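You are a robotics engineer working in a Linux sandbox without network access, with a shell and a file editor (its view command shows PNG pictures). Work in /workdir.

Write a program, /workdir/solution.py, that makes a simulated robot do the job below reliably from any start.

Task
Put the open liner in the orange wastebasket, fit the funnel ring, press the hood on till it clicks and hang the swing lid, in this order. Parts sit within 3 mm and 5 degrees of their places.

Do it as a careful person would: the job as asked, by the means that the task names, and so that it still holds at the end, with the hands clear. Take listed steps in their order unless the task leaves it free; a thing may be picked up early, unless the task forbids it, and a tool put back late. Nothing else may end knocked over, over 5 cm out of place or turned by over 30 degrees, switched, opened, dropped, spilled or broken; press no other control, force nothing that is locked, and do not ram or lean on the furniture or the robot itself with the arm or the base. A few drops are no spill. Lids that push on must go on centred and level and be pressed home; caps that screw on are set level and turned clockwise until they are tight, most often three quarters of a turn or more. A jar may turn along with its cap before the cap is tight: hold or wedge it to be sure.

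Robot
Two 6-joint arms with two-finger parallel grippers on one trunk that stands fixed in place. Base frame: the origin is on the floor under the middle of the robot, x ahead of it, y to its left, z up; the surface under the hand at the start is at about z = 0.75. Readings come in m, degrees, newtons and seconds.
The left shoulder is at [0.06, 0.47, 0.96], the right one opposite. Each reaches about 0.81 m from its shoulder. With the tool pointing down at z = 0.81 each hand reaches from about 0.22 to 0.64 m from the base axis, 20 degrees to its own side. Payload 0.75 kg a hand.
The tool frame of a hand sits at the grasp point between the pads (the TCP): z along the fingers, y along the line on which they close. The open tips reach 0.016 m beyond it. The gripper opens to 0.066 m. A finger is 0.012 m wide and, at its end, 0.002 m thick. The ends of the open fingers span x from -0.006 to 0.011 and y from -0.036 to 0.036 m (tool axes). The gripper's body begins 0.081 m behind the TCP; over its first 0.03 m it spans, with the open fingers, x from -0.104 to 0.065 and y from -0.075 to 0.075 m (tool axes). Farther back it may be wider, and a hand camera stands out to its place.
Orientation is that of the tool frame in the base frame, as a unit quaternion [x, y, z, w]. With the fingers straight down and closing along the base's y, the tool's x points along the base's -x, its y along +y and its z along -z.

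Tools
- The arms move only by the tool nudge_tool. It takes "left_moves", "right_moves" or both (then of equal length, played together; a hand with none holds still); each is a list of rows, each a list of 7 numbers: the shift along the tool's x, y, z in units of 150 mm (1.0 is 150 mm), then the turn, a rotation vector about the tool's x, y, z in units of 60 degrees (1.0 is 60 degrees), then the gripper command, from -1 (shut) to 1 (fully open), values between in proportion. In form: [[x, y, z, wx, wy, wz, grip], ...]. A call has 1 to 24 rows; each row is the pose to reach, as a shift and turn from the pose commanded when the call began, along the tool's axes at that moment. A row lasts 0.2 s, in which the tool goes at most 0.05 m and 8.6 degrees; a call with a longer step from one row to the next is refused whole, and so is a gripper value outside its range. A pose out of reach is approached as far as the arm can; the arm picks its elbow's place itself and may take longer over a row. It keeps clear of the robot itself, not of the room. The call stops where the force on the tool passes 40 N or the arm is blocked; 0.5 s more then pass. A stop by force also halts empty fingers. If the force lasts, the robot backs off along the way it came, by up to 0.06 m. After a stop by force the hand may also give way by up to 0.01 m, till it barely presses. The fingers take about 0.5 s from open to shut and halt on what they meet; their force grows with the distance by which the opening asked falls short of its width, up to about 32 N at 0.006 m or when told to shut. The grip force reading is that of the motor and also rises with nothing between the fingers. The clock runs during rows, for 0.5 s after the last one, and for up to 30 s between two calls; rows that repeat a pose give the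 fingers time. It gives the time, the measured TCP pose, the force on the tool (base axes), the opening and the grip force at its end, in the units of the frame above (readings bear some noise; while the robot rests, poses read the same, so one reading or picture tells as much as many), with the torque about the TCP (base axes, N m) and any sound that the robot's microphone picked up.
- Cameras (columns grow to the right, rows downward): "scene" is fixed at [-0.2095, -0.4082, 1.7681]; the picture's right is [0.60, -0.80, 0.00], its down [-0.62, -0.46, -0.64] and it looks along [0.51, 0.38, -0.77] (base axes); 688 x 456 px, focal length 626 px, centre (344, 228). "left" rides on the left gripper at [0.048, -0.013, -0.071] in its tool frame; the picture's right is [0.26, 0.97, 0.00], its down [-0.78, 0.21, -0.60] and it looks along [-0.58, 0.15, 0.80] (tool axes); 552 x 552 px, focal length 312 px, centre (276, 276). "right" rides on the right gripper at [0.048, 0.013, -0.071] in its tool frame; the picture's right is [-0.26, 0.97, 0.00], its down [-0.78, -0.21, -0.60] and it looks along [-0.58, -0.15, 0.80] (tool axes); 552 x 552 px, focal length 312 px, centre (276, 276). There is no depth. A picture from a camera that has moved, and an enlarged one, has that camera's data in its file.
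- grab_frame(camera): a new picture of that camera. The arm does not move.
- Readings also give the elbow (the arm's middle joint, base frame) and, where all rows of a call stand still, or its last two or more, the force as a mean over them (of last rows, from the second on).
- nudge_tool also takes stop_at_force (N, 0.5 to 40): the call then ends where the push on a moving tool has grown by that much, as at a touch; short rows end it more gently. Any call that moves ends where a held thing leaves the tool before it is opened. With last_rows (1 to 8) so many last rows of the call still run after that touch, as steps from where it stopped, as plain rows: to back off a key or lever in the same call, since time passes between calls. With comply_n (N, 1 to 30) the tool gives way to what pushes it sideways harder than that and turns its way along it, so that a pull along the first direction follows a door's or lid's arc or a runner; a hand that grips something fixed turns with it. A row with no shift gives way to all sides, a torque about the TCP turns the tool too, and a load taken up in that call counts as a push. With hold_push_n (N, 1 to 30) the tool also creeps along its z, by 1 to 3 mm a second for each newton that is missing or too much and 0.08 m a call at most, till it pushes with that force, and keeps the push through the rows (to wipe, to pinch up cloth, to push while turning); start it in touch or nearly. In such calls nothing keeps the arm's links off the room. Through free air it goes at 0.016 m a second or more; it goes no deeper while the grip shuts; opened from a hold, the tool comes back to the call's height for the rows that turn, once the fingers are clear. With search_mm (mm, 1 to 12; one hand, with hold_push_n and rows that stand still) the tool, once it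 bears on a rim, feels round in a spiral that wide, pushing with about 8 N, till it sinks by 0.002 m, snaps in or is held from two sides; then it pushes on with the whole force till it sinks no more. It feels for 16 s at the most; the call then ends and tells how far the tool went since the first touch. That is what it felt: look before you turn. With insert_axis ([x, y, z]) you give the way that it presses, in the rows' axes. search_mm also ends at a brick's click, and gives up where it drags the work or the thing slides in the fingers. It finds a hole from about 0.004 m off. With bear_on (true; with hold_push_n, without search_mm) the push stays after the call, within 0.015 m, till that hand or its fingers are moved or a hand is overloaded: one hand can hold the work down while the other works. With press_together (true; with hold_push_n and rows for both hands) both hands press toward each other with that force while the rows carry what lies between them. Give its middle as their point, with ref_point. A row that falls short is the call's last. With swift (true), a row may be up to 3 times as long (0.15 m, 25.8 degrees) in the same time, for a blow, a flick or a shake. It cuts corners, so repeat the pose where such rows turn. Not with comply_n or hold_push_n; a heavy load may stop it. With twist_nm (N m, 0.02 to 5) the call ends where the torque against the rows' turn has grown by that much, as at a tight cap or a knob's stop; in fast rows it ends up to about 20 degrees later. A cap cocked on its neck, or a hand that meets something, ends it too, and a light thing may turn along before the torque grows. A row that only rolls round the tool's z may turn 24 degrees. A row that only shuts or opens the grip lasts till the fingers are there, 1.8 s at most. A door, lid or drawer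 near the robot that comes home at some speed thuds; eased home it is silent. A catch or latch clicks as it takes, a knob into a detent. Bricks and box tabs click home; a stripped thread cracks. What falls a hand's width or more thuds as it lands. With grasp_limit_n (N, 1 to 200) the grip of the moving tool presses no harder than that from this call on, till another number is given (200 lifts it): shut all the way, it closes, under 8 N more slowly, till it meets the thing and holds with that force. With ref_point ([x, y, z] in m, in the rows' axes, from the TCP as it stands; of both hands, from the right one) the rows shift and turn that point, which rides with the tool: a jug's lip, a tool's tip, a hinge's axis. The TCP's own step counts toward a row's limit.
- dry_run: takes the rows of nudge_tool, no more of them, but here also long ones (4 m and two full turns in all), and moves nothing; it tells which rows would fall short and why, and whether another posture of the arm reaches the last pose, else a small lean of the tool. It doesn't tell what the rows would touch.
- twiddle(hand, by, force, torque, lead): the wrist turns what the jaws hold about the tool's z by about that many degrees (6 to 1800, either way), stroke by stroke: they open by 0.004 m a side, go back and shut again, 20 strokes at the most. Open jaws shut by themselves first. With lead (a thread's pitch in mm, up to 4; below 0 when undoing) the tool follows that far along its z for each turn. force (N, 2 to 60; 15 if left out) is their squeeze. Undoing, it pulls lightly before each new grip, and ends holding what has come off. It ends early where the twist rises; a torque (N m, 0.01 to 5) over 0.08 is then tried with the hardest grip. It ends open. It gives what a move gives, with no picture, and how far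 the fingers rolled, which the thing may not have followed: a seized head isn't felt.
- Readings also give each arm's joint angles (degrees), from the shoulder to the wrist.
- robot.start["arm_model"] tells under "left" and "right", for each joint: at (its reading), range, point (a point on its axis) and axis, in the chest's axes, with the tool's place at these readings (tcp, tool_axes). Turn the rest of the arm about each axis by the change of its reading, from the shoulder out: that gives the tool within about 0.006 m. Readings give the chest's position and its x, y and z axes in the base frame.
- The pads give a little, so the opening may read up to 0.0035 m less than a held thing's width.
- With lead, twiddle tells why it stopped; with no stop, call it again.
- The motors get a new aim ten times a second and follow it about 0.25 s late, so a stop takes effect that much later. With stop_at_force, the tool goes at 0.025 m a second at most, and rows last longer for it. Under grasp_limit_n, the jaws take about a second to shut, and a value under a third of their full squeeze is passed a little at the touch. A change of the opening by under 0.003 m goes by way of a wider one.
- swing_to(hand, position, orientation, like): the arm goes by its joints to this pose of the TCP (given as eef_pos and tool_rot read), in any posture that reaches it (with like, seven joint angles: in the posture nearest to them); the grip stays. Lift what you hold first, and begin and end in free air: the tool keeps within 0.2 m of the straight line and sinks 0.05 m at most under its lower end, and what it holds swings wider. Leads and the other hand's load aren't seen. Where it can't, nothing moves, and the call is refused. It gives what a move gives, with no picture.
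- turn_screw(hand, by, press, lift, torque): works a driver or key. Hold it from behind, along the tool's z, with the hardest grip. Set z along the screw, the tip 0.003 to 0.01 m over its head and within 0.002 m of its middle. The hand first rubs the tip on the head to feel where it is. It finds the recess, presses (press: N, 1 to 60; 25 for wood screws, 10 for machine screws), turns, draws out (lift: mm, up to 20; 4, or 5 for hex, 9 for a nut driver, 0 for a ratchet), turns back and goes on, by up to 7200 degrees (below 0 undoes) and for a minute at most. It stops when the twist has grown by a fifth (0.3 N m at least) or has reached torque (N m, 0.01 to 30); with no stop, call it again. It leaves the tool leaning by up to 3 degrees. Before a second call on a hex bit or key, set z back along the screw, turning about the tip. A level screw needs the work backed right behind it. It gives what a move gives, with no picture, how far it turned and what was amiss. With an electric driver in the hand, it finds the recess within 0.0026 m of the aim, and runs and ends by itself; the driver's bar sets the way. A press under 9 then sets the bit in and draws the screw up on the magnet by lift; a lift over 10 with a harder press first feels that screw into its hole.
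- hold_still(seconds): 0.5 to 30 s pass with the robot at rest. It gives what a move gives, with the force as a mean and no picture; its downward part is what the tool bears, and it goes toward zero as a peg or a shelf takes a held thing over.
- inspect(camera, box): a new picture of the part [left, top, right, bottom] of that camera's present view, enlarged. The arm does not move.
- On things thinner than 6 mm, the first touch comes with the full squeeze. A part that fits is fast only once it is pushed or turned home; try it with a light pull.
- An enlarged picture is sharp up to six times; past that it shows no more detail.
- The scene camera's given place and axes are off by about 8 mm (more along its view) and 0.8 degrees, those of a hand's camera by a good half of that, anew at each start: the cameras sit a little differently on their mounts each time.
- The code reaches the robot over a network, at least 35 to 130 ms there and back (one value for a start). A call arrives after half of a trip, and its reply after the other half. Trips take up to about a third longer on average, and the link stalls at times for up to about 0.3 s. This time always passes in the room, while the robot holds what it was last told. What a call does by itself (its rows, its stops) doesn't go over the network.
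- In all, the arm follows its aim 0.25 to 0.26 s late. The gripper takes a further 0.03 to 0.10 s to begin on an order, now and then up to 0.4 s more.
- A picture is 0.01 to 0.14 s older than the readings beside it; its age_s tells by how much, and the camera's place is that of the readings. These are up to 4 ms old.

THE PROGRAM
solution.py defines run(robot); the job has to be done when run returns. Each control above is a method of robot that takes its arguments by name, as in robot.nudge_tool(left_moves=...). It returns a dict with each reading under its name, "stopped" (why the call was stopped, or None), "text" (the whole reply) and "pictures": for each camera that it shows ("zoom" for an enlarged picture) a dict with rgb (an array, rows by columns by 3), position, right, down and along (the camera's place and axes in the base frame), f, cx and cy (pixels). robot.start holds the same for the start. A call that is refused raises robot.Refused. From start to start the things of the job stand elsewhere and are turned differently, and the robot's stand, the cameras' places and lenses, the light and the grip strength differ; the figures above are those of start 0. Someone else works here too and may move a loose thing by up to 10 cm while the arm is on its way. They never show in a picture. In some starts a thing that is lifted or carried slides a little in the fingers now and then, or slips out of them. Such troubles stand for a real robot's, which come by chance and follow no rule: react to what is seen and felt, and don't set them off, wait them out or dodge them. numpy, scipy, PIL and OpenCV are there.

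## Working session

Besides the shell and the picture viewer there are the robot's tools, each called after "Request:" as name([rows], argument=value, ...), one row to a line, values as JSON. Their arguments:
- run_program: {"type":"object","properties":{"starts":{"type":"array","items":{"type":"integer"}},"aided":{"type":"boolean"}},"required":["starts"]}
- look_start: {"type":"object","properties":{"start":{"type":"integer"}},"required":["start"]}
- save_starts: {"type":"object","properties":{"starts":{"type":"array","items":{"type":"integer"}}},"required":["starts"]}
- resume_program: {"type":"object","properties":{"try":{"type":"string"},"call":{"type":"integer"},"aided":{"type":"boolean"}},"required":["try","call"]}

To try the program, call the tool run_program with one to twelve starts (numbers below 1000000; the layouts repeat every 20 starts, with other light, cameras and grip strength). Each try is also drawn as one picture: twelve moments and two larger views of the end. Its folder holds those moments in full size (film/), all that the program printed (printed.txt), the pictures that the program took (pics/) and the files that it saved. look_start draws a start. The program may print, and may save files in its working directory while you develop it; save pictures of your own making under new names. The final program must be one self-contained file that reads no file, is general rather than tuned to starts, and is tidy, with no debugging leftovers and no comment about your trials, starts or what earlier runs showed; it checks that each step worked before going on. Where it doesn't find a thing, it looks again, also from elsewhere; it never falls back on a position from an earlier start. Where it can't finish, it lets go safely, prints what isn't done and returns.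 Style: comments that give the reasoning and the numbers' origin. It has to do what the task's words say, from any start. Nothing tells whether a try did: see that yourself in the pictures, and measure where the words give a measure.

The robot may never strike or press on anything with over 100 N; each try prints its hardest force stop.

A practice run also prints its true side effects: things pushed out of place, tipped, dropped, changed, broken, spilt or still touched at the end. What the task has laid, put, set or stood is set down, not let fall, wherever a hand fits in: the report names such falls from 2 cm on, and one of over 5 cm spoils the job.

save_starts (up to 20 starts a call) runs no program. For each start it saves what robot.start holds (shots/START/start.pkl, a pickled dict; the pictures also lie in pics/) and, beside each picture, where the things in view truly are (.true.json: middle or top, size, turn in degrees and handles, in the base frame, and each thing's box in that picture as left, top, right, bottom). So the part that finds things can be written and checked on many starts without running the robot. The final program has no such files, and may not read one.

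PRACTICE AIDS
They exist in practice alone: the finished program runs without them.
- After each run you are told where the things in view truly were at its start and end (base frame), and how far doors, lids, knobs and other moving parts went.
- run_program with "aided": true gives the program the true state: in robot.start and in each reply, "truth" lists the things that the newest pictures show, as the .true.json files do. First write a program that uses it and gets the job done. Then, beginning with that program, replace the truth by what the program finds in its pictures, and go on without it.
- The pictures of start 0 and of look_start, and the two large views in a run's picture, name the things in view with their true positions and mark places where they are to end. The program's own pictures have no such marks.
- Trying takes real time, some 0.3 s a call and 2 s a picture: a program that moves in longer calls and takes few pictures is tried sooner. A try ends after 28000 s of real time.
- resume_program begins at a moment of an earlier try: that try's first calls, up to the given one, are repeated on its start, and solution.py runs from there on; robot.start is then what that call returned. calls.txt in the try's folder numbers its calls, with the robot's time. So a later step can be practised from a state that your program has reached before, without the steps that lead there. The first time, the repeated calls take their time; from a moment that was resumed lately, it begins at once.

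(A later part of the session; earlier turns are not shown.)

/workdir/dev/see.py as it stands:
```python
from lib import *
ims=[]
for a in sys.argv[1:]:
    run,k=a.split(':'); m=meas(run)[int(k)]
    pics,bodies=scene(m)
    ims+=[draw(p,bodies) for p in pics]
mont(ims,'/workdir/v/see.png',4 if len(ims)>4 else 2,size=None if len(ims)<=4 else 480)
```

```bash
cd /workdir && sed -n '/^== hood/,$p' runs/025_start112/diag.txt | cut -c1-150 | grep -v "  @"; cd dev; python3 see.py 025_start112:-1 025_start112:-2
```

```text
== hood ['r 61,0/0 l 0 t  45 c0'] 690.2
  relocate 0.73/601 [-3.2 -1.8 0.0 | -0.0 -0.0 0.0]
  relocate 0.73/601 [-3.1 -1.8 0.0 | -0.0 -0.0 0.0]
  relocate 0.73/601 [-3.4 -1.7 0.0 | -0.0 -0.0 0.1]
  relocate 0.72/601 [-3.6 -1.7 0.0 | 0.0 -0.0 0.0]
  relocate 0.72/601 [-3.0 -1.9 0.0 | -0.0 -0.0 0.0]
  seen left wastebasket 16 [0.0 -0.0 2.8 | 0.3 -0.3 0.0]
  post [-119. -249.  436.]
  relocate 0.61/591 [1.6 0.3 0.0 | -0.0 0.0 0.3]
  relocate 0.62/591 [1.8 0.3 0.0 | -0.0 0.0 0.2]
  relocate 0.62/591 [1.4 0.2 0.0 | -0.0 0.0 0.3]
  relocate 0.61/591 [1.6 0.4 0.0 | -0.0 0.0 0.3]
  relocate 0.61/591 [1.7 0.3 0.0 | -0.0 0.0 0.3]
Trouble: the wastebasket is not where it was.
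  seen right hood 7 [0.2 -0.1 0.1 | -0.3 0.4 0.6]
  seen right wastebasket 16 [0.7 0.8 0.8 | -0.1 -0.0 -0.2]
== hood ['r 61,0/0 l 0 t  45 c0'] 733.4
  relocate 0.70/600 [-2.3 -3.3 0.0 | 0.0 -0.0 0.1]
  relocate 0.70/600 [-2.1 -3.3 0.0 | 0.0 -0.0 0.0]
  relocate 0.70/600 [-2.5 -3.2 0.0 | 0.0 -0.0 0.1]
  relocate 0.71/600 [-3.9 -3.1 0.0 | 0.0 -0.0 -0.1]
  relocate 0.70/600 [-2.2 -3.4 0.0 | 0.0 -0.0 0.0]
  seen left wastebasket 16 [0.8 -0.1 2.9 | 0.4 -0.7 -0.1]
  post [-118. -249.  436.]
  relocate 0.63/587 [0.1 -0.5 0.0 | -0.0 -0.0 0.4]
  relocate 0.66/585 [-0.5 -1.0 0.0 | -0.0 -0.0 0.3]
  relocate 0.62/587 [0.1 -0.5 0.0 | -0.0 -0.0 0.4]
  relocate 0.62/587 [0.4 -0.3 0.0 | -0.0 -0.0 0.4]
  relocate 0.62/587 [0.2 -0.5 0.0 | -0.0 -0.0 0.4]
  seen left wastebasket 16 [-0.5 -0.0 4.3 | 0.2 -0.1 0.2]
  post [ 108. -301.  384.]
  relocate 0.71/433 [2.3 2.3 0.0 | -0.0 0.0 0.2]
  relocate 0.71/433 [2.4 2.3 0.0 | -0.0 0.0 0.2]
  relocate 0.71/433 [2.2 2.3 0.0 | -0.0 0.0 0.2]
  relocate 0.71/433 [2.3 2.4 0.0 | -0.0 0.0 0.2]
  relocate 0.64/436 [6.7 -6.0 -0.0 | 0.0 0.0 -0.3]
  seen right hood 7 [0.4 0.3 3.2 | -0.4 0.3 0.1]
  confirm 0.72/261 [0.2 0.3 -0.1 | 0.0 0.1 0.0]
  confirm 0.73/261 [0.2 0.3 -0.1 | 0.0 0.1 0.0]
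  confirm 0.79/191 [0.3 0.6 -0.1 | 0.4 0.0 -0.1]
  confirm 0.79/191 [0.3 0.5 -0.2 | 0.4 0.0 -0.1]
  landed [0.1 -0.4 -0.2 | 0.1 -0.5 -0.3]
  width 0.0045 32.9
  fit 3 of 1 0.66/441 0.70/381 0.74/485 0.57/422 0.85/132 0.77/182 cam [0.5 5.5 4.5 | 1.3 0.2 -0.4] basket [-0.1 -0.0 0.0 | 0.0 -0.0 -0.0]
  tint 0.62
  in hand [-0.8 -4.9 -3.6 | 1.1 0.1 0.4] at [-1.4 -1.9 50.4 | 0.9 0.9 0.0] 0.0045
   TRUE hood [  2.3   1.6 141. ] yaw 0.0 tilt 1 0  basket [0.342, -0.088, 0.825] 10.0
  miss [10.2 -13.8 15.9 | 5.7 4.9 0.0]
  fit 1 of 1 0.69/488 0.54/385 0.86/485 0.70/402 0.81/128 0.76/185 cam [-0.1 -1.0 3.9 | -0.4 0.4 -0.7] basket [-0.1 -0.1 0.0 | -0.1 0.0 -0.1]
  tint 0.61
  in hand [-0.7 -6.3 -3.2 | 0.9 0.1 0.6] at [-9.9 8.9 32.5 | -5.0 -4.1 0.3] 0.0045
   TRUE hood [ 13.7 -14.6 121. ] yaw 0.0 tilt 7 0  basket [0.342, -0.088, 0.825] 10.0
  miss [0.5 -1.5 -0.4 | -0.2 -0.2 0.3]
  fit 11 of 2 0.58/399 0.49/245 0.71/446 0.39/270 0.69/120 0.65/107 cam [6.5 3.0 4.7 | 1.0 -1.3 -1.2] basket [0.7 0.4 -0.2 | 0.7 -0.0 -0.6]
  tint 0.59
Trouble: the hood and the basket do not show as they should.
giving up the hood is not in place after 2 tries
cpu 64
```

View /workdir/v/see.png

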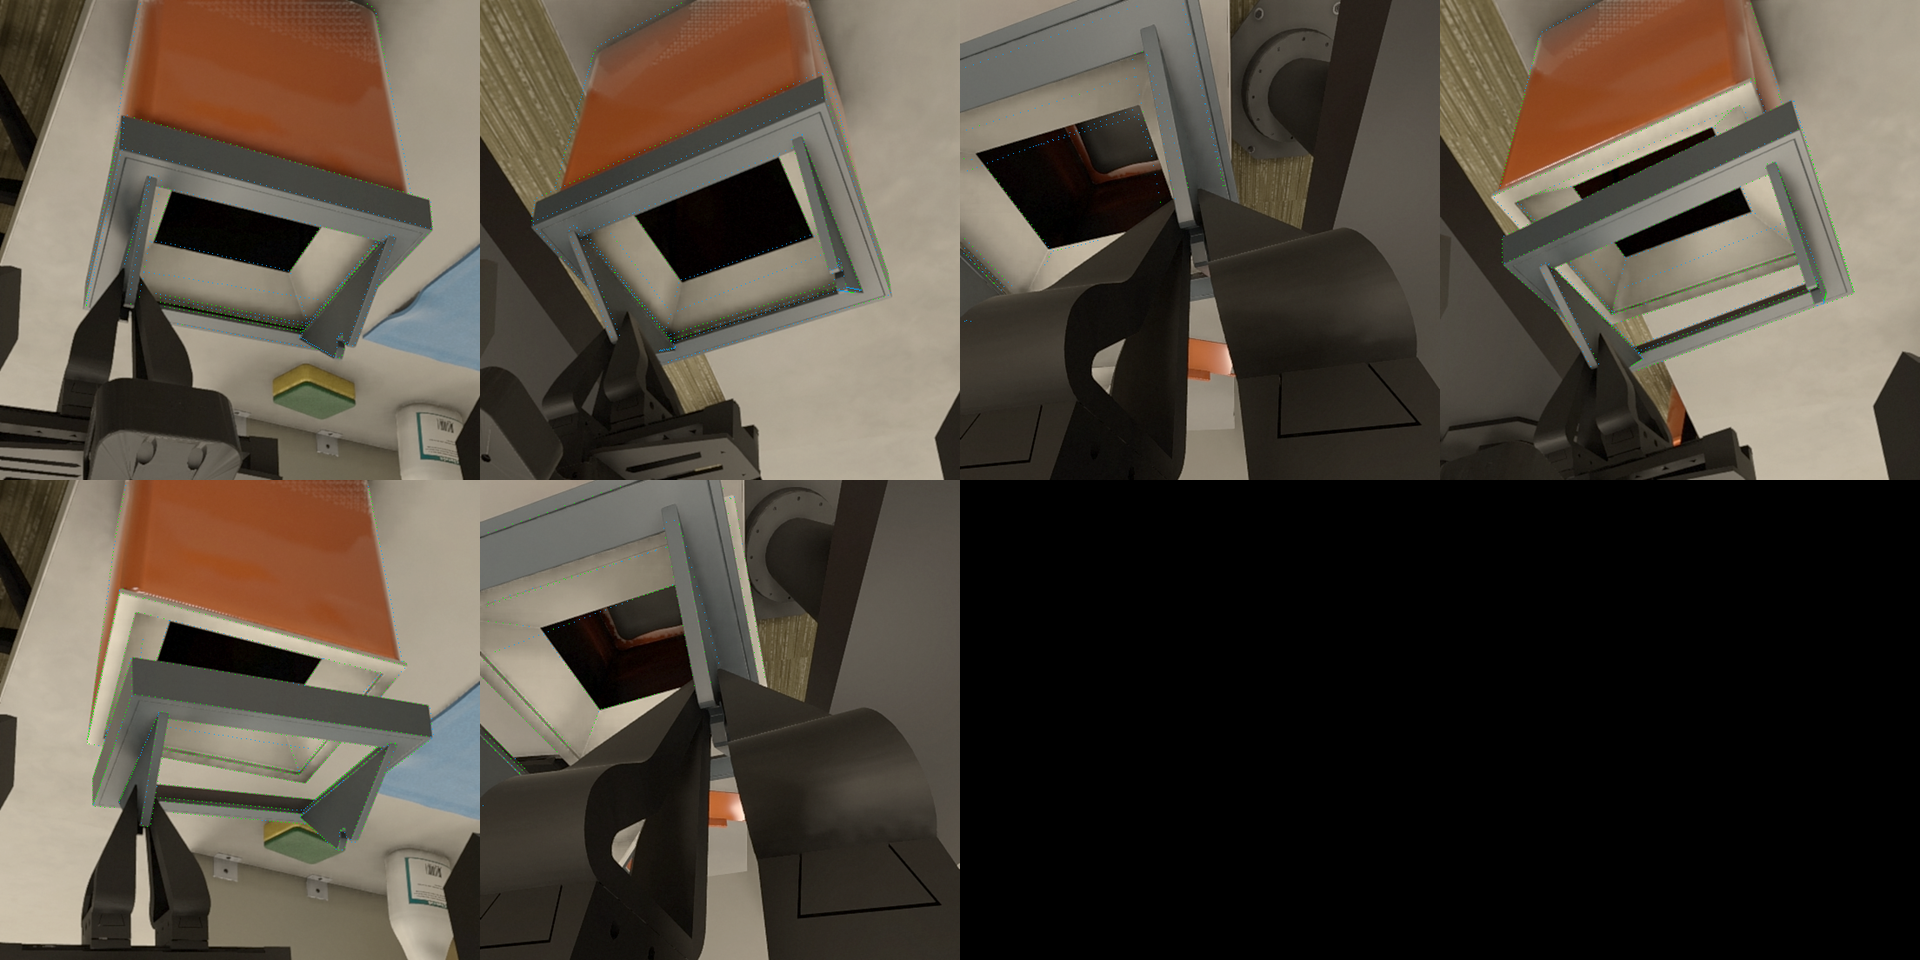

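```bash
cd /workdir; wc -l src/*.py; cat mk.sh; cat src/a_geometry.py
```

```text
  238 src/a_geometry.py
  329 src/b_vision.py
  208 src/c_arm.py
  155 src/d_rig.py
  254 src/e_plan.py
  574 src/f_job.py
 1758 total
#!/bin/bash
# no argument: final file; "dev": with diagnostics; other: experiment
cd /workdir
if [ -z "$1" ]; then cat src/[a-z]_*.py | grep -v '#D$' > solution.py
else cat src/[a-z]_*.py dev/exp_base.py dev/$1.py > solution.py; fi
python3 -m py_compile solution.py
import collections
import copy
import itertools

import cv2
import numpy as np
from scipy.spatial.transform import Rotation

MM = 0.001
DEG = np.pi / 180
TABLE = 0.75  # height of the work surface, from the robot's description
HANDS = ("left", "right")


# ---------------------------------------------------------------- rigid motions

def pose(position=(0, 0, 0), turn=(0, 0, 0)):
    """4 x 4 pose from a position and a rotation vector."""
    result = np.eye(4)
    result[:3, :3] = Rotation.from_rotvec(turn).as_matrix()
    result[:3, 3] = position
    return result


def shift(x=0.0, y=0.0, z=0.0):
    return pose((x, y, z))


def spin(x=0.0, y=0.0, z=0.0):
    return pose(turn=(x, y, z))


def inverse(frame):
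    result = np.eye(4)
    result[:3, :3] = frame[:3, :3].T
    result[:3, 3] = -frame[:3, :3].T @ frame[:3, 3]
    return result


def apply(frame, points):
    return np.asarray(points) @ frame[:3, :3].T + frame[:3, 3]


def offset(frame, other):
    """Shift and rotation vector that lead from frame to other, in the frame's axes."""
    step = inverse(frame) @ other
    return np.r_[step[:3, 3], Rotation.from_matrix(step[:3, :3]).as_rotvec()]


def moved(frame, step):
    """The reverse of offset."""
    return frame @ pose(step[:3], step[3:])


def from_axes(x, y, z, position):
    """Pose from axes that are rounded, hence not quite square to each other."""
    return pose(position, Rotation.from_matrix(np.c_[x, y, z]).as_rotvec())


def heading(frame):
    return np.arctan2(frame[1, 0], frame[0, 0])


def same_way(frame, like):
    """The pose, or its half turn (after which all parts look the same), whichever is nearer to like."""
    return frame if frame[:3, 0] @ like[:3, 0] > 0 else frame @ spin(z=np.pi)


def about(point, turn):
    """A turn by a rotation vector about a point."""
    return pose(point, turn) @ shift(*-np.asarray(point))


def unit(vectors):
    return vectors / np.maximum(np.linalg.norm(vectors, axis=-1, keepdims=True), 1e-12)


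def dot(a, b):
    return (a * b).sum(-1)


# ---------------------------------------------------------------- shapes

def outline(half_x, half_y, z, radius=0):
    """Level rectangle, with rounded corners if a radius is given."""
    points = []
    for k, (sx, sy) in enumerate(((1, 1), (-1, 1), (-1, -1), (1, -1))):
        for angle in np.linspace(k, k + 1, 5 if radius else 1) * np.pi / 2:
            points.append((sx * (half_x - radius) + radius * np.cos(angle),
                           sy * (half_y - radius) + radius * np.sin(angle), z))
    return points


def skin(*loops):
    """Triangles that join each closed loop to the next."""
    return [triangle for a, b in zip(loops, loops[1:]) for i in range(len(a))
            for triangle in ((a[i - 1], a[i], b[i]), (a[i - 1], b[i], b[i - 1]))]


def cap(loop):
    return [(loop[0], a, b) for a, b in zip(loop[1:], loop[2:])]


def slab(x0, x1, top, bottom):
    """Prism along x; top and bottom give the y >= 0 half of its symmetric section."""
    top, bottom = ([(-y, z) for y, z in half[::-1] if y > 0] + half for half in (top, bottom))
    ends = [[(x, y, z) for y, z in top + bottom[::-1]] for x in (x0, x1)]
    return skin(*ends) + [triangle for e in ends for i in range(len(top) - 1)
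                          for triangle in cap([e[i], e[i + 1], e[-2 - i], e[-1 - i]])]


def rod(x0, x1, z, radius):
    ends = [[(x, radius * np.cos(a), z + radius * np.sin(a))
             for a in np.arange(14) * np.pi / 7] for x in (x0, x1)]
    return skin(*ends) + cap(ends[1])


def behind(triangles, eye, points):
    """Which points have a triangle between them and the eye."""
    rays, corners = points - eye, triangles - eye
    sides = np.cross(corners, np.roll(corners, -1, 1))
    volume = dot(sides[:, 0], corners[:, 2])
    a, b, c = (rays @ (sides[:, k] * np.sign(volume)[:, None]).T for k in range(3))
    # A point's own faces must not count, so the last 0.4 mm of the ray are left out.
    reach = 1 - 0.4 * MM / np.linalg.norm(rays, axis=1, keepdims=True)
    return ((a > 0) & (b > 0) & (c > 0) & (np.abs(volume) < (a + b + c) * reach)).any(1)


class Shape:
    """A part's surface and points every 3 mm along its edges.

    The origin is the middle of the part's foot, x runs along its long side. `painted` are the
    faces that show the part's colour from above; `slack` is how far the real part may differ.
    The arguments are in mm.
    """

    def __init__(self, name, colour, triangles, painted=None, slack=0.6):
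        self.name, self.colour, self.slack = name, colour, slack * MM
        self.triangles, self.painted = np.array(triangles) * MM, np.array(painted or triangles) * MM
        self.size = np.abs(self.triangles).max((0, 1))
        wings = {}
        for triangle in self.triangles.round(7):
            for k in range(3):
                ends = tuple(sorted(map(tuple, (triangle[k - 2], triangle[k - 1]))))
                wings.setdefault(ends, []).append(triangle[k])
        samples = []
        for (a, b), tips in wings.items():
            a, span = np.array(a), np.subtract(b, a)
            along, tips = unit(span), np.array([tips[0], tips[-1]]) - a
            faces = unit(tips - np.outer(tips @ along, along))
            count = int(np.linalg.norm(span) / (3 * MM) + 0.5)
            if faces[0] @ faces[1] > -0.995:
                samples += [(a + span * (i + 0.5) / count, along, *faces) for i in range(count)]
        self.points, self.along, self.face_a, self.face_b = np.array(samples).transpose(1, 0, 2)
        # The facets of something rounded show as an edge only on the contour.
        self.sharp = dot(self.face_a, self.face_b) > -0.75
        self.tints = np.full(len(self.points), colour, object)

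    def joined(self, other, frame, edges=True):
        """The basket's shape with a part fixed on top, whose colour is then the one to look for.

        The basket hides what is under 0.13 m. A ring's edges are dropped once it is covered,
        since the hood may have pushed it.
        """
        both = copy.copy(self)
        both.colour, both.painted = other.colour, apply(frame, other.painted)
        both.painted = both.painted[both.painted[:, :, 2].min(1) > 0.13]
        both.triangles = np.concatenate([self.triangles, apply(frame, other.triangles)])
        both.size = np.abs(both.triangles).max((0, 1))
        added = {"points": apply(frame, other.points), "sharp": other.sharp, "tints": other.tints,
                 **{name: getattr(other, name) @ frame[:3, :3].T for name in ("along", "face_a", "face_b")}}
        old, new = self.tints != "white", (added["points"][:, 2] > 0.125) & edges
        for name, values in added.items():
            setattr(both, name, np.concatenate([getattr(self, name)[old], values[new]]))
        return both

    def visible(self, eye):
        """Indices of the edge points seen from eye, and which of them lie on a contour."""
        across = np.cross(self.along, self.points - eye)
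        contour = dot(across, self.face_a) * dot(across, self.face_b) > 0
        index = np.flatnonzero(contour | self.sharp)
        index = index[~behind(self.triangles, eye, self.points[index])]
        return index, contour[index]


def make_shapes():
    """The five parts. The sizes (mm) were measured by fitting these forms to enlarged pictures."""
    foot, floor = outline(67.6, 54.6, 0, 8), outline(65, 52.5, 4, 5)
    rim = [outline(73.85 + out, 61.35 + out, 148.7 + up, 7.4 + out)
           for out, up in 1.5 * np.array([(np.cos(a), np.sin(a)) for a in np.linspace(0, np.pi, 6)])]
    basket = cap(foot) + cap(floor) + skin(foot, *rim, floor)
    heel = [outline(60.5 - inset, 46.8 - inset, z, 3.5 - inset) for inset, z in ((2.5, 0), (0.7, 0.7), (0, 2.5))]
    mouth = outline(60.8, 47.5, 132, 3.5)
    liner = cap(heel[0]) + skin(*heel, mouth)
    section = [outline(*corner) for corner in (
        (75, 62.5, 25), (66.2, 53.7, 25), (66.2, 53.7, 22.5), (67.3, 54.8, 22.49),
        (44.5, 32.3, 0.8), (46.4, 34.4, 0), (69.3, 56.8, 22.5), (75, 62.5, 22.5))]
    ring, flange = skin(*section, section[0]), skin(*section[:2])
    section = [outline(*corner) for corner in (
        (79.2, 66.7, 0), (79.1, 66.6, 18), (59.2, 49.5, 18), (59.2, 49.5, 15.5),
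        (76.5, 64, 15.5), (76.5, 64, 0))]
    gable = [(3.1, 46.3), (3.11, 51), (7.8, 56.8), (55.5, 18.01)]
    hood = skin(*section, section[0])
    lid = (slab(-58.2, 58.2, [(0, 30.8), (46, 2.6)], [(0, 27), (44.8, 0)])
           + slab(-21.6, 21.6, [(2.7, 44.2)], [(2.7, 29)]))
    for side in (1, -1):
        hood += slab(side * 59.3, side * 64.2, gable, [(y, 18) for y, _ in gable])
        lid += rod(side * 58.2, side * 68, 28.9, 2.4)
    return (Shape("wastebasket", "orange", basket), Shape("liner", "black", liner, liner + cap(mouth), slack=1.6),
            Shape("funnel ring", "white", ring, flange), Shape("hood", "slate", hood),
            Shape("swing lid", "orange", lid))


BASKET, LINER, RING, HOOD, LID = make_shapes()

TIP = shift(3 * MM, 0, 16 * MM)  # middle of the fingers' end in the tool frame
# Points on the gripper's hull: the body as the robot's description gives it, fingers, camera and wrist.
HULL = np.array([(x, y, z) for x in (-0.104, -0.02, 0.065) for y in (-0.075, 0, 0.075) for z in (-0.081, -0.111)]
                + [(x, y, -0.036) for x in (-0.023, 0.021) for y in (-0.045, 0.045)]
                + [(0.06, 0, -0.06), (0, 0, -0.16), (0, 0, -0.21)])
# A finger's outline as its own camera sees it, in the tool frame with y counted from the
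# pad: the back, the end and the front edge. Triangulated from pictures at several openings.
FINGER_EDGES = np.array([[(15.4, 16.4, -18), (9.1, 2.1, 14)],
                         [(7.6, 0.4, 16), (-0.9, 0.4, 16)],
                         [(-3.1, 0.7, 11), (-15.6, 4.1, -25)]]) * MM


def gripper_surface(opening):
    """Triangles that wrap the fingers and the hand a little generously, in the tool frame."""
    def section(x0, x1, y0, y1, z):
        return [(x0, y0, z), (x1, y0, z), (x1, y1, z), (x0, y1, z)]

    finger = [section(-3.5, 10, -0.7, 3, 17.3), section(-15.5, 17, 0, 18.5, -18),
              section(-23, 21, 0, 32, -36), section(-34, 21, 0, 42, -72)]
    finger = np.array(skin(*finger) + cap(finger[0])) + (0, opening / 2 / MM, 0)
    body = [section(-34, 21, -75, 75, -72), section(-45, 30, -75, 75, -115),
            section(-30, 30, -30, 30, -116), section(-30, 30, -30, 30, -220)]
    return np.concatenate([finger, finger * (1, -1, 1), skin(*body) + cap(body[0])]) * MM
```

```bash
cd /workdir; cat src/b_vision.py
```

```text
# ---------------------------------------------------------------- pictures

def sample(image, pixels):
    """Bilinear lookup; pixels has the shape (rows, columns, 2)."""
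    return cv2.remap(image, pixels.astype(np.float32), None, cv2.INTER_LINEAR,
                     borderMode=cv2.BORDER_REPLICATE)


def soft_step(value, low, high):
    """-1 up to low, +1 from high on."""
    return np.clip(2 * (value - low) / (high - low) - 1, -1, 1)


class Body:
    """Something whose pose is estimated: a camera, or a part with its shape.

    `doubt` holds the standard deviations of the pose along and about its own axes.
    """

    def __init__(self, frame, doubt, shape=None):
        self.pose, self.doubt, self.shape = frame, np.array(doubt, float), shape


STANDING = (0.05, 0.05, 0.2 * MM, 0.1 * DEG, 0.1 * DEG, 0.5)  # free only on its support
FIXED = (0.01 * MM,) * 3 + (0.01 * DEG,) * 3
WIDE_SEARCH = (30, 18, 11, 7, 5, 3, 2.5)


class Picture:
    """A picture, its camera, and the grippers (triangles in the camera's frame) that hide things."""

    def __init__(self, data, camera, screens=()):
        self.rgb, self.camera, self.screens = data["rgb"], camera, list(screens)
        self.focal = data["f"]
        self.centre = np.array([data["cx"], data["cy"]]) - 0.5  # pixel centres are whole numbers
        self.limit = np.array(self.rgb.shape[1::-1])
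        # The root evens out the noise and lifts edges in the dark parts.
        root = cv2.GaussianBlur(np.sqrt(self.rgb.astype(np.float32) / 255 + 0.01), (0, 0), 0.9)
        self.slope = [cv2.Sobel(root, cv2.CV_32F, *order) / 8 for order in ((1, 0), (0, 1))]
        self.noise = float(np.median(np.linalg.norm(self.slope[0], axis=2)))
        self.colours = {}

    def pixels(self, points):
        """Points of the camera's frame in the picture."""
        return self.centre + self.focal * points[..., :2] / np.maximum(points[..., 2:], 1 * MM)

    def paint(self, triangles, scale=1.0, corner=(0, 0), size=None):
        """Mask of triangles (camera frame), scaled and cut out from corner on."""
        size = np.ceil(self.limit * scale).astype(int) if size is None else size
        mask = np.zeros(size[::-1], np.uint8)
        corners = (self.pixels(triangles) + 0.5) * scale - 0.5 - corner
        for triangle in np.round(np.clip(corners, -1e5, 1e5) * 8).astype(np.int32):
            cv2.fillConvexPoly(mask, triangle, 1, shift=3)
        return mask

    def colour(self, name):
        """Map from -1 to 1 of how much a pixel looks like the named colour."""
        if not self.colours:
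            rgb = cv2.GaussianBlur(self.rgb.astype(np.float32), (0, 0), 1.2) + 4
            # The light's cast and strength come from the grey table: it fills most of the
            # picture's dull (chroma under 0.3) and not dark pixels.
            light = rgb.mean(2)
            dull = (np.ptp(rgb, axis=2) < 0.3 * rgb.max(2)) & (light > 0.6 * np.percentile(light, 85))
            rgb /= np.median(rgb[dull], 0) if dull.any() else light.mean()
            red, green, blue = rgb.transpose(2, 0, 1)
            light = rgb.mean(2)
            around = cv2.medianBlur(np.uint8(np.clip(light * 120, 0, 255)), 41) / np.float32(120)
            self.colours = {
                "orange": np.minimum(soft_step(np.log(red / green), 0.12, 0.4), soft_step(red, 0.2, 0.4)),
                "black": -soft_step(red, 0.45, 0.8),
                "slate": np.minimum(soft_step(np.log(blue / red), 0.03, 0.2), -soft_step(blue, 1.0, 1.3)),
                "white": np.minimum(soft_step(light / np.maximum(around, 0.85), 1.0, 1.2),
                                    -soft_step(np.abs(np.log(red / blue)), 0.2, 0.4))}
        return self.colours[name]

    def scale(self, body):
        """Pixels for a metre at the body."""
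        return self.focal / np.linalg.norm(apply(body.pose, (0, 0, 0.8 * body.shape.size[2])) - self.camera.pose[:3, 3])

    def grain(self, body):
        """The unit in which the body's edges are judged: a pixel, or more if it is close or enlarged."""
        return max(1.0, body.shape.slack * self.scale(body) / 1.3)

    def uncertainty(self, body):
        """By how many pixels the doubts about body and camera may put an edge off."""
        spreads = np.array([body.doubt[0], body.doubt[3:].max() * body.shape.size.max() / 2, self.camera.doubt[0]])
        return np.linalg.norm([*spreads * self.scale(body), self.camera.doubt[3] * self.focal])

    def edges(self, body, others, reach, vote=False):
        """Looks for the body's edges within reach pixels of where its pose puts them.

        Returns the edge points that should show (body frame), the edges' normals in the
        picture, the pixels found, their weights (0: none found) and the contour flags.
        """
        shape, view = body.shape, inverse(self.camera.pose) @ body.pose
        index, contour = shape.visible(inverse(view)[:3, 3])
        points = apply(view, shape.points[index])
        pixels = self.pixels(points)
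        along, inward = (unit(self.pixels(apply(view, shape.points[index] + 0.1 * MM * way[index])) - pixels)
                         for way in (shape.along, shape.face_a + shape.face_b))
        normal = along[:, ::-1] * (-1, 1)
        normal *= np.where(dot(normal, inward) > 0, -1, 1)[:, None]
        shown = (points[:, 2] > 0.02) & ((pixels > 3) & (pixels < self.limit - 4)).all(1)
        # An edge that only just peeps out from behind something would be taken for that thing's edge.
        beside = points + 3 * shape.slack * np.c_[normal, np.zeros(len(normal))]
        for screen in self.screens + [apply(inverse(self.camera.pose) @ other.pose, other.shape.triangles)
                                      for other in others if other is not body]:
            for spots in (points, beside):
                shown[shown] = ~behind(screen, np.zeros(3), spots[shown])
        index, contour, pixels, along, normal = (values[shown] for values in (index, contour, pixels, along, normal))
        if not len(index):
            return np.zeros((0, 3)), pixels, pixels, np.zeros(0), contour
        steps = np.arange(-reach, reach + 0.25, 0.5)
        line = pixels[:, None] + normal[:, None] * steps[:, None]
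        # Three parallel lines are averaged, against the grain.
        slope = np.stack([sum(sample(s, line + k * along[:, None]) for k in (-2, 0, 2)) / 3
                          for s in self.slope], -1)
        strength, stray = (np.linalg.norm(dot(slope, way[:, None, None]), axis=2) for way in (normal, along))
        middle = strength[:, 1:-1]
        peak = ((middle > strength[:, :-2]) & (middle >= strength[:, 2:])
                & (middle > 2.5 * stray[:, 1:-1]) & (middle > 0.002 + 1.5 * self.noise))
        merit = peak * np.minimum(middle / 0.03, 1)  # an edge counts fully from a slope of 0.03 a pixel on
        # On a contour, an edge at which the part's colour ends counts thrice as much as a shadow's or a glint's.
        for tint in set(shape.tints[index]):
            mine = contour & (shape.tints[index] == tint)
            drop = sum(np.sign(k) * sample(self.colour(tint), line[:, 1:-1] - k * normal[:, None]) for k in (-4, -2, 2, 4))
            merit[mine] *= np.clip(drop[mine] / 3, 0, 1) * 0.67 + 0.33
        # Rims have edges side by side, and the nearest one is often the wrong one. So a wide search
        # first lets all points vote for a common shift, and then takes the edges nearest to that.
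        expected, spread = np.zeros((len(index), 1)), reach
        if vote:
            shifts = np.array(list(itertools.product(np.linspace(-0.8, 0.8, 21) * reach, repeat=2)))
            shifts = shifts[np.linalg.norm(shifts, axis=1) < 0.81 * reach]
            nearness = np.exp(-(np.subtract.outer(steps[1:-1], steps) / (0.15 * reach)) ** 2)
            ballots = (merit[:, :, None] * nearness[None]).max(1) * np.where(contour, 1, 0.5)[:, None]
            votes = np.take_along_axis(ballots, np.round(2 * (normal @ shifts.T + reach)).astype(int), 1).sum(0)
            expected = normal @ shifts[np.argmax(votes * (1 - 0.1 * dot(shifts, shifts) / reach ** 2))][:, None]
            spread = reach / 2
        merit = merit * np.exp(-2 * ((steps[1:-1] - expected) / spread) ** 2)
        best, rows = merit.argmax(1) + 1, np.arange(len(index))
        a, b, c = (strength[rows, best + k] for k in (-1, 0, 1))
        distance = steps[best] + np.clip(0.25 * (a - c) / np.minimum(a - 2 * b + c, -1e-9), -0.5, 0.5)
        weight = (merit.max(1) > 0) * np.minimum(b / 0.03, 1)
        return shape.points[index], normal, pixels + normal * distance[:, None], weight, contour

    def support(self, body, others=()):
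        """Share of the body's contour that an edge confirms, and how many points show."""
        points, normal, found, weight, contour = self.edges(body, others, 3 * self.grain(body))
        miss = dot(self.pixels(apply(inverse(self.camera.pose) @ body.pose, points)) - found, normal)
        hits = (weight > 0) & (np.abs(miss) < 1.3 * self.grain(body))
        return (hits[contour].mean() if contour.any() else 0.0), int(contour.sum())


def fit(pictures, parts, reaches=WIDE_SEARCH):
    """Moves cameras and parts, each as its doubt allows, till the parts' edges meet the pictures'.

    Gauss-Newton on the distances across the edges, with Cauchy weights against clutter.
    Each entry of reaches is one new search for the edges, that many grains wide if the doubts
    call for as much.
    """
    bodies = list({id(b): b for b in [p.camera for p in pictures] + list(parts)}.values())
    slot = {id(body): slice(6 * k, 6 * k + 6) for k, body in enumerate(bodies)}
    priors = [body.pose for body in bodies]
    stiffness = np.concatenate([body.doubt for body in bodies]) ** -2.0
    for reach in reaches:
        matches = []
        for picture, part in itertools.product(pictures, parts):
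            grain = picture.grain(part)
            width = min(reach * grain, max(3 * grain, 2.5 * picture.uncertainty(part)))
            matches.append((picture, part, grain, width, picture.edges(part, parts, width, vote=width > 5 * grain)))
        for _ in range(3):
            hessian = np.diag(stiffness)
            gradient = stiffness * np.concatenate([offset(a, b.pose) for a, b in zip(priors, bodies)])
            for picture, part, grain, width, (points, normal, found, weight, contour) in matches:
                view = inverse(picture.camera.pose) @ part.pose
                seen = apply(view, points)
                miss = dot(picture.pixels(seen) - found, normal)
                pull = np.c_[normal, -dot(normal, seen[:, :2]) / seen[:, 2]] * picture.focal / seen[:, 2:]
                own = pull @ view[:3, :3]
                jacobian = np.zeros((len(points), len(gradient)))
                jacobian[:, slot[id(picture.camera)]] = -np.c_[pull, np.cross(seen, pull)]
                jacobian[:, slot[id(part)]] = np.c_[own, np.cross(points, own)]
                # Neighbouring points err alike, so each counts as a reading good to 2 grains only.
                trust = weight * np.where(contour, 1, 0.5) / (1 + (4 * miss / width) ** 2) / (2 * grain) ** 2
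                hessian += jacobian.T @ (jacobian * trust[:, None])
                gradient += jacobian.T @ (miss * trust)
            step = -np.linalg.solve(hessian, gradient)
            for body in bodies:
                body.pose = moved(body.pose, step[slot[id(body)]])


def agreement(pictures, body, others):
    """Share of the body's contour, over all pictures, that an edge confirms."""
    shares, counts = np.array([picture.support(body, others) for picture in pictures]).T
    return shares @ counts / max(counts.sum(), 1)


def guesses(picture, shape, rests, region, count=4):
    """The poses on the table at which the shape's colour and outline suit the picture best.

    A mask of the shape, ringed by a band that should have another colour, is slid over
    the colour map at a third of the size. Perspective changes the mask, so it is drawn
    anew for each 7 cm cell of the region ((x0, x1), (y0, y1)) and each 15 degrees.
    """
    scale, margin, cell = 1 / 3, 150, 0.07
    colour = cv2.resize(picture.colour(shape.colour), None, fx=scale, fy=scale, interpolation=cv2.INTER_AREA)
    for screen in picture.screens:
        colour[picture.paint(screen, scale, size=np.array(colour.shape[::-1])) > 0] = 0
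    colour = np.pad(colour, margin)
    to_camera, found = inverse(picture.camera.pose), []
    axes = [np.linspace(low + cell / 2, high - cell / 2, max(1, round((high - low) / cell)))
            for low, high in region]
    for (x, y), rest in itertools.product(itertools.product(*axes), rests):
        top = apply(shift(x, y, TABLE) @ rest, shape.painted.reshape(-1, 3))
        middle = apply(to_camera, np.array([x, y, top[:, 2].mean()]))
        spot = picture.pixels(middle)
        if middle[2] < 0.1 or (spot < 0).any() or (spot > picture.limit).any():
            continue
        slide = int(0.7 * cell * picture.focal * scale / middle[2]) + 1
        for yaw in np.arange(0, 180 if rest[2, 2] ** 2 > 0.99 else 360, 15) * DEG:
            view = to_camera @ shift(x, y, TABLE) @ spin(z=yaw) @ rest
            pixels = picture.pixels(apply(view, shape.triangles.reshape(-1, 3))) * scale
            corner = np.floor(pixels.min(0)).astype(int) - 5
            size = np.ceil(pixels.max(0)).astype(int) + 5 - corner
            low, high = corner + margin - slide, corner + margin + size + slide
            if (low < 0).any() or (high > colour.shape[::-1]).any():
                continue
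            window = colour[low[1]:high[1], low[0]:high[0]]
            if (window > 0).mean() < 0.03:
                break
            mask = picture.paint(apply(view, shape.painted), scale, corner, size)
            band = cv2.dilate(mask, np.ones((7, 7), np.uint8)) - mask
            score = cv2.matchTemplate(window, np.float32(mask / mask.sum() - band / band.sum()), cv2.TM_CCORR)
            _, best, _, at = cv2.minMaxLoc(score)
            ray = picture.camera.pose[:3, :3] @ np.r_[
                (spot + (np.array(at) - slide) / scale - picture.centre) / picture.focal, 1]
            eye = picture.camera.pose[:3, 3]
            place = eye + ray * (top[:, 2].mean() - eye[2]) / min(ray[2], -0.05)
            found.append((best / 2, shift(place[0], place[1], TABLE) @ spin(z=yaw) @ rest))
    chosen = []
    for score, frame in sorted(found, key=lambda entry: -entry[0]):
        if score > 0.2 and len(chosen) < count and all(
                np.linalg.norm(frame[:3, 3] - other[:3, 3]) > 0.03 or abs(frame[:3, 0] @ other[:3, 0]) < 0.85
                or frame[:3, 2] @ other[:3, 2] < 0.85 for other in chosen):
            chosen.append(frame)
    return chosen


def colour_match(picture, part):
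    """How well the part's colour fills its painted faces and ends at their border (up to 1)."""
    mask = picture.paint(apply(inverse(picture.camera.pose) @ part.pose, part.shape.painted))
    band = cv2.dilate(mask, np.ones((13, 13), np.uint8)) - mask
    for screen in picture.screens:
        free = 1 - picture.paint(screen)
        mask, band = mask * free, band * free
    if not mask.any() or not band.any():
        return 0.0
    colour = picture.colour(part.shape.colour)
    return float(colour[mask > 0].mean() - colour[band > 0].mean()) / 2


def colour_share(picture, part, others):
    """The share of points on the part's painted faces that have its colour, of those that show."""
    to_camera = inverse(picture.camera.pose)
    weights = np.array([mix for mix in itertools.product(range(1, 7), repeat=3) if sum(mix) == 8]) / 8
    points = apply(to_camera @ part.pose, weights @ part.shape.painted).reshape(-1, 3)
    points = points[((picture.pixels(points) > 0) & (picture.pixels(points) < picture.limit)).all(1)]
    for screen in picture.screens + [apply(to_camera @ body.pose, body.shape.triangles) for body in (part, *others)]:
        points = points[~behind(screen, np.zeros(3), points)]
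    return (sample(picture.colour(part.shape.colour), picture.pixels(points)[None]) > 0).mean() if len(points) else 0.0


def recognise(picture, shape, region, expected=(), rests=(np.eye(4),), least=150):
    """The best fit of a shape that lies on the table within the region, or None.

    At least `least` points of its contour must show. The picture's camera is left at the
    pose that goes with the fit.
    """
    camera, best = picture.camera.pose, (0, None, picture.camera.pose)
    for guess in [*expected, *guesses(picture, shape, rests, region)]:
        picture.camera.pose, part = camera, Body(guess, STANDING, shape)
        fit([picture], [part])
        (support, count), colour = picture.support(part), colour_match(picture, part)
        if support > 0.68 and colour > 0.35 and count >= least and support + colour > best[0]:
            best = (support + colour, part, picture.camera.pose)
    picture.camera.pose = best[2]
    return best[1]


def camera_mount(hand, data):
    """Pose in the tool frame of a hand's camera, corrected by where its open fingers show.

    The camera sits some mm off its given place; the fingers are the reference that counts.
    data is a picture with fully open fingers; the nominal place is from the robot's description.
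    """
    side = 1 if hand == "left" else -1
    nominal = from_axes((side * 0.2566, 0.9665, 0), (-0.7756, side * 0.206, -0.5968),
                        (-0.5768, side * 0.1529, 0.8025), (0.048, -side * 0.0125, -0.0715))
    picture = Picture(data, None)
    light = cv2.GaussianBlur(np.sqrt(picture.rgb.max(2).astype(np.float32) / 255), (0, 0), 1)
    points, along = [], []
    for finger, ((a, b), count) in itertools.product((1, -1), zip(FINGER_EDGES, (24, 8, 24))):
        points += list((np.linspace(a, b, count) + (0, 0.033, 0)) * (1, finger, 1))
        along += [(b - a) * (finger, 1, finger) / 100] * count
    points, along = np.array(points), np.array(along)

    def project(error, points=points):
        return picture.pixels(apply(inverse(shift(*error[:3]) @ nominal @ spin(*error[3:])), points))

    error = np.zeros(6)
    outward = unit(project(error, points + along) - project(error))[:, ::-1] * (-1, 1)
    grid = np.array(list(itertools.product(range(-12, 13), range(-10, 11), range(-12, 13, 2)))) * MM
    pixels = project(error, points - grid[:, None])
    contrast = sample(light, pixels + 3 * outward) - sample(light, pixels - 3 * outward)
    error[:3] = grid[np.clip(contrast, -0.15, 0.15).mean(1).argmax()]
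    stiffness = np.array((10 * MM,) * 3 + (0.7 * DEG,) * 3) ** -2.0
    for reach in (5, 3, 3):
        steps = np.arange(-reach, reach + 0.1, 0.25)
        line = project(error)[:, None] + outward[:, None] * steps[:, None]
        rise = sample(light, line + 0.75 * outward[:, None]) - sample(light, line - 0.75 * outward[:, None])
        miss = steps[rise.argmax(1)]
        trust = (rise.max(1) > 0.04) / (1 + (3 * miss / reach) ** 2)
        jacobian = np.array([dot(project(error + 1e-5 * e) - project(error), outward) / 1e-5 for e in np.eye(6)])
        error += np.linalg.solve(jacobian * trust @ jacobian.T + np.diag(stiffness),
                                 jacobian @ (trust * miss) - stiffness * error)
    confirmed = (rise.max(1) > 0.04) & (np.abs(miss) < 1.1)
    return shift(*error[:3]) @ nominal @ spin(*error[3:]), confirmed.reshape(2, -1).mean(1).min()
```

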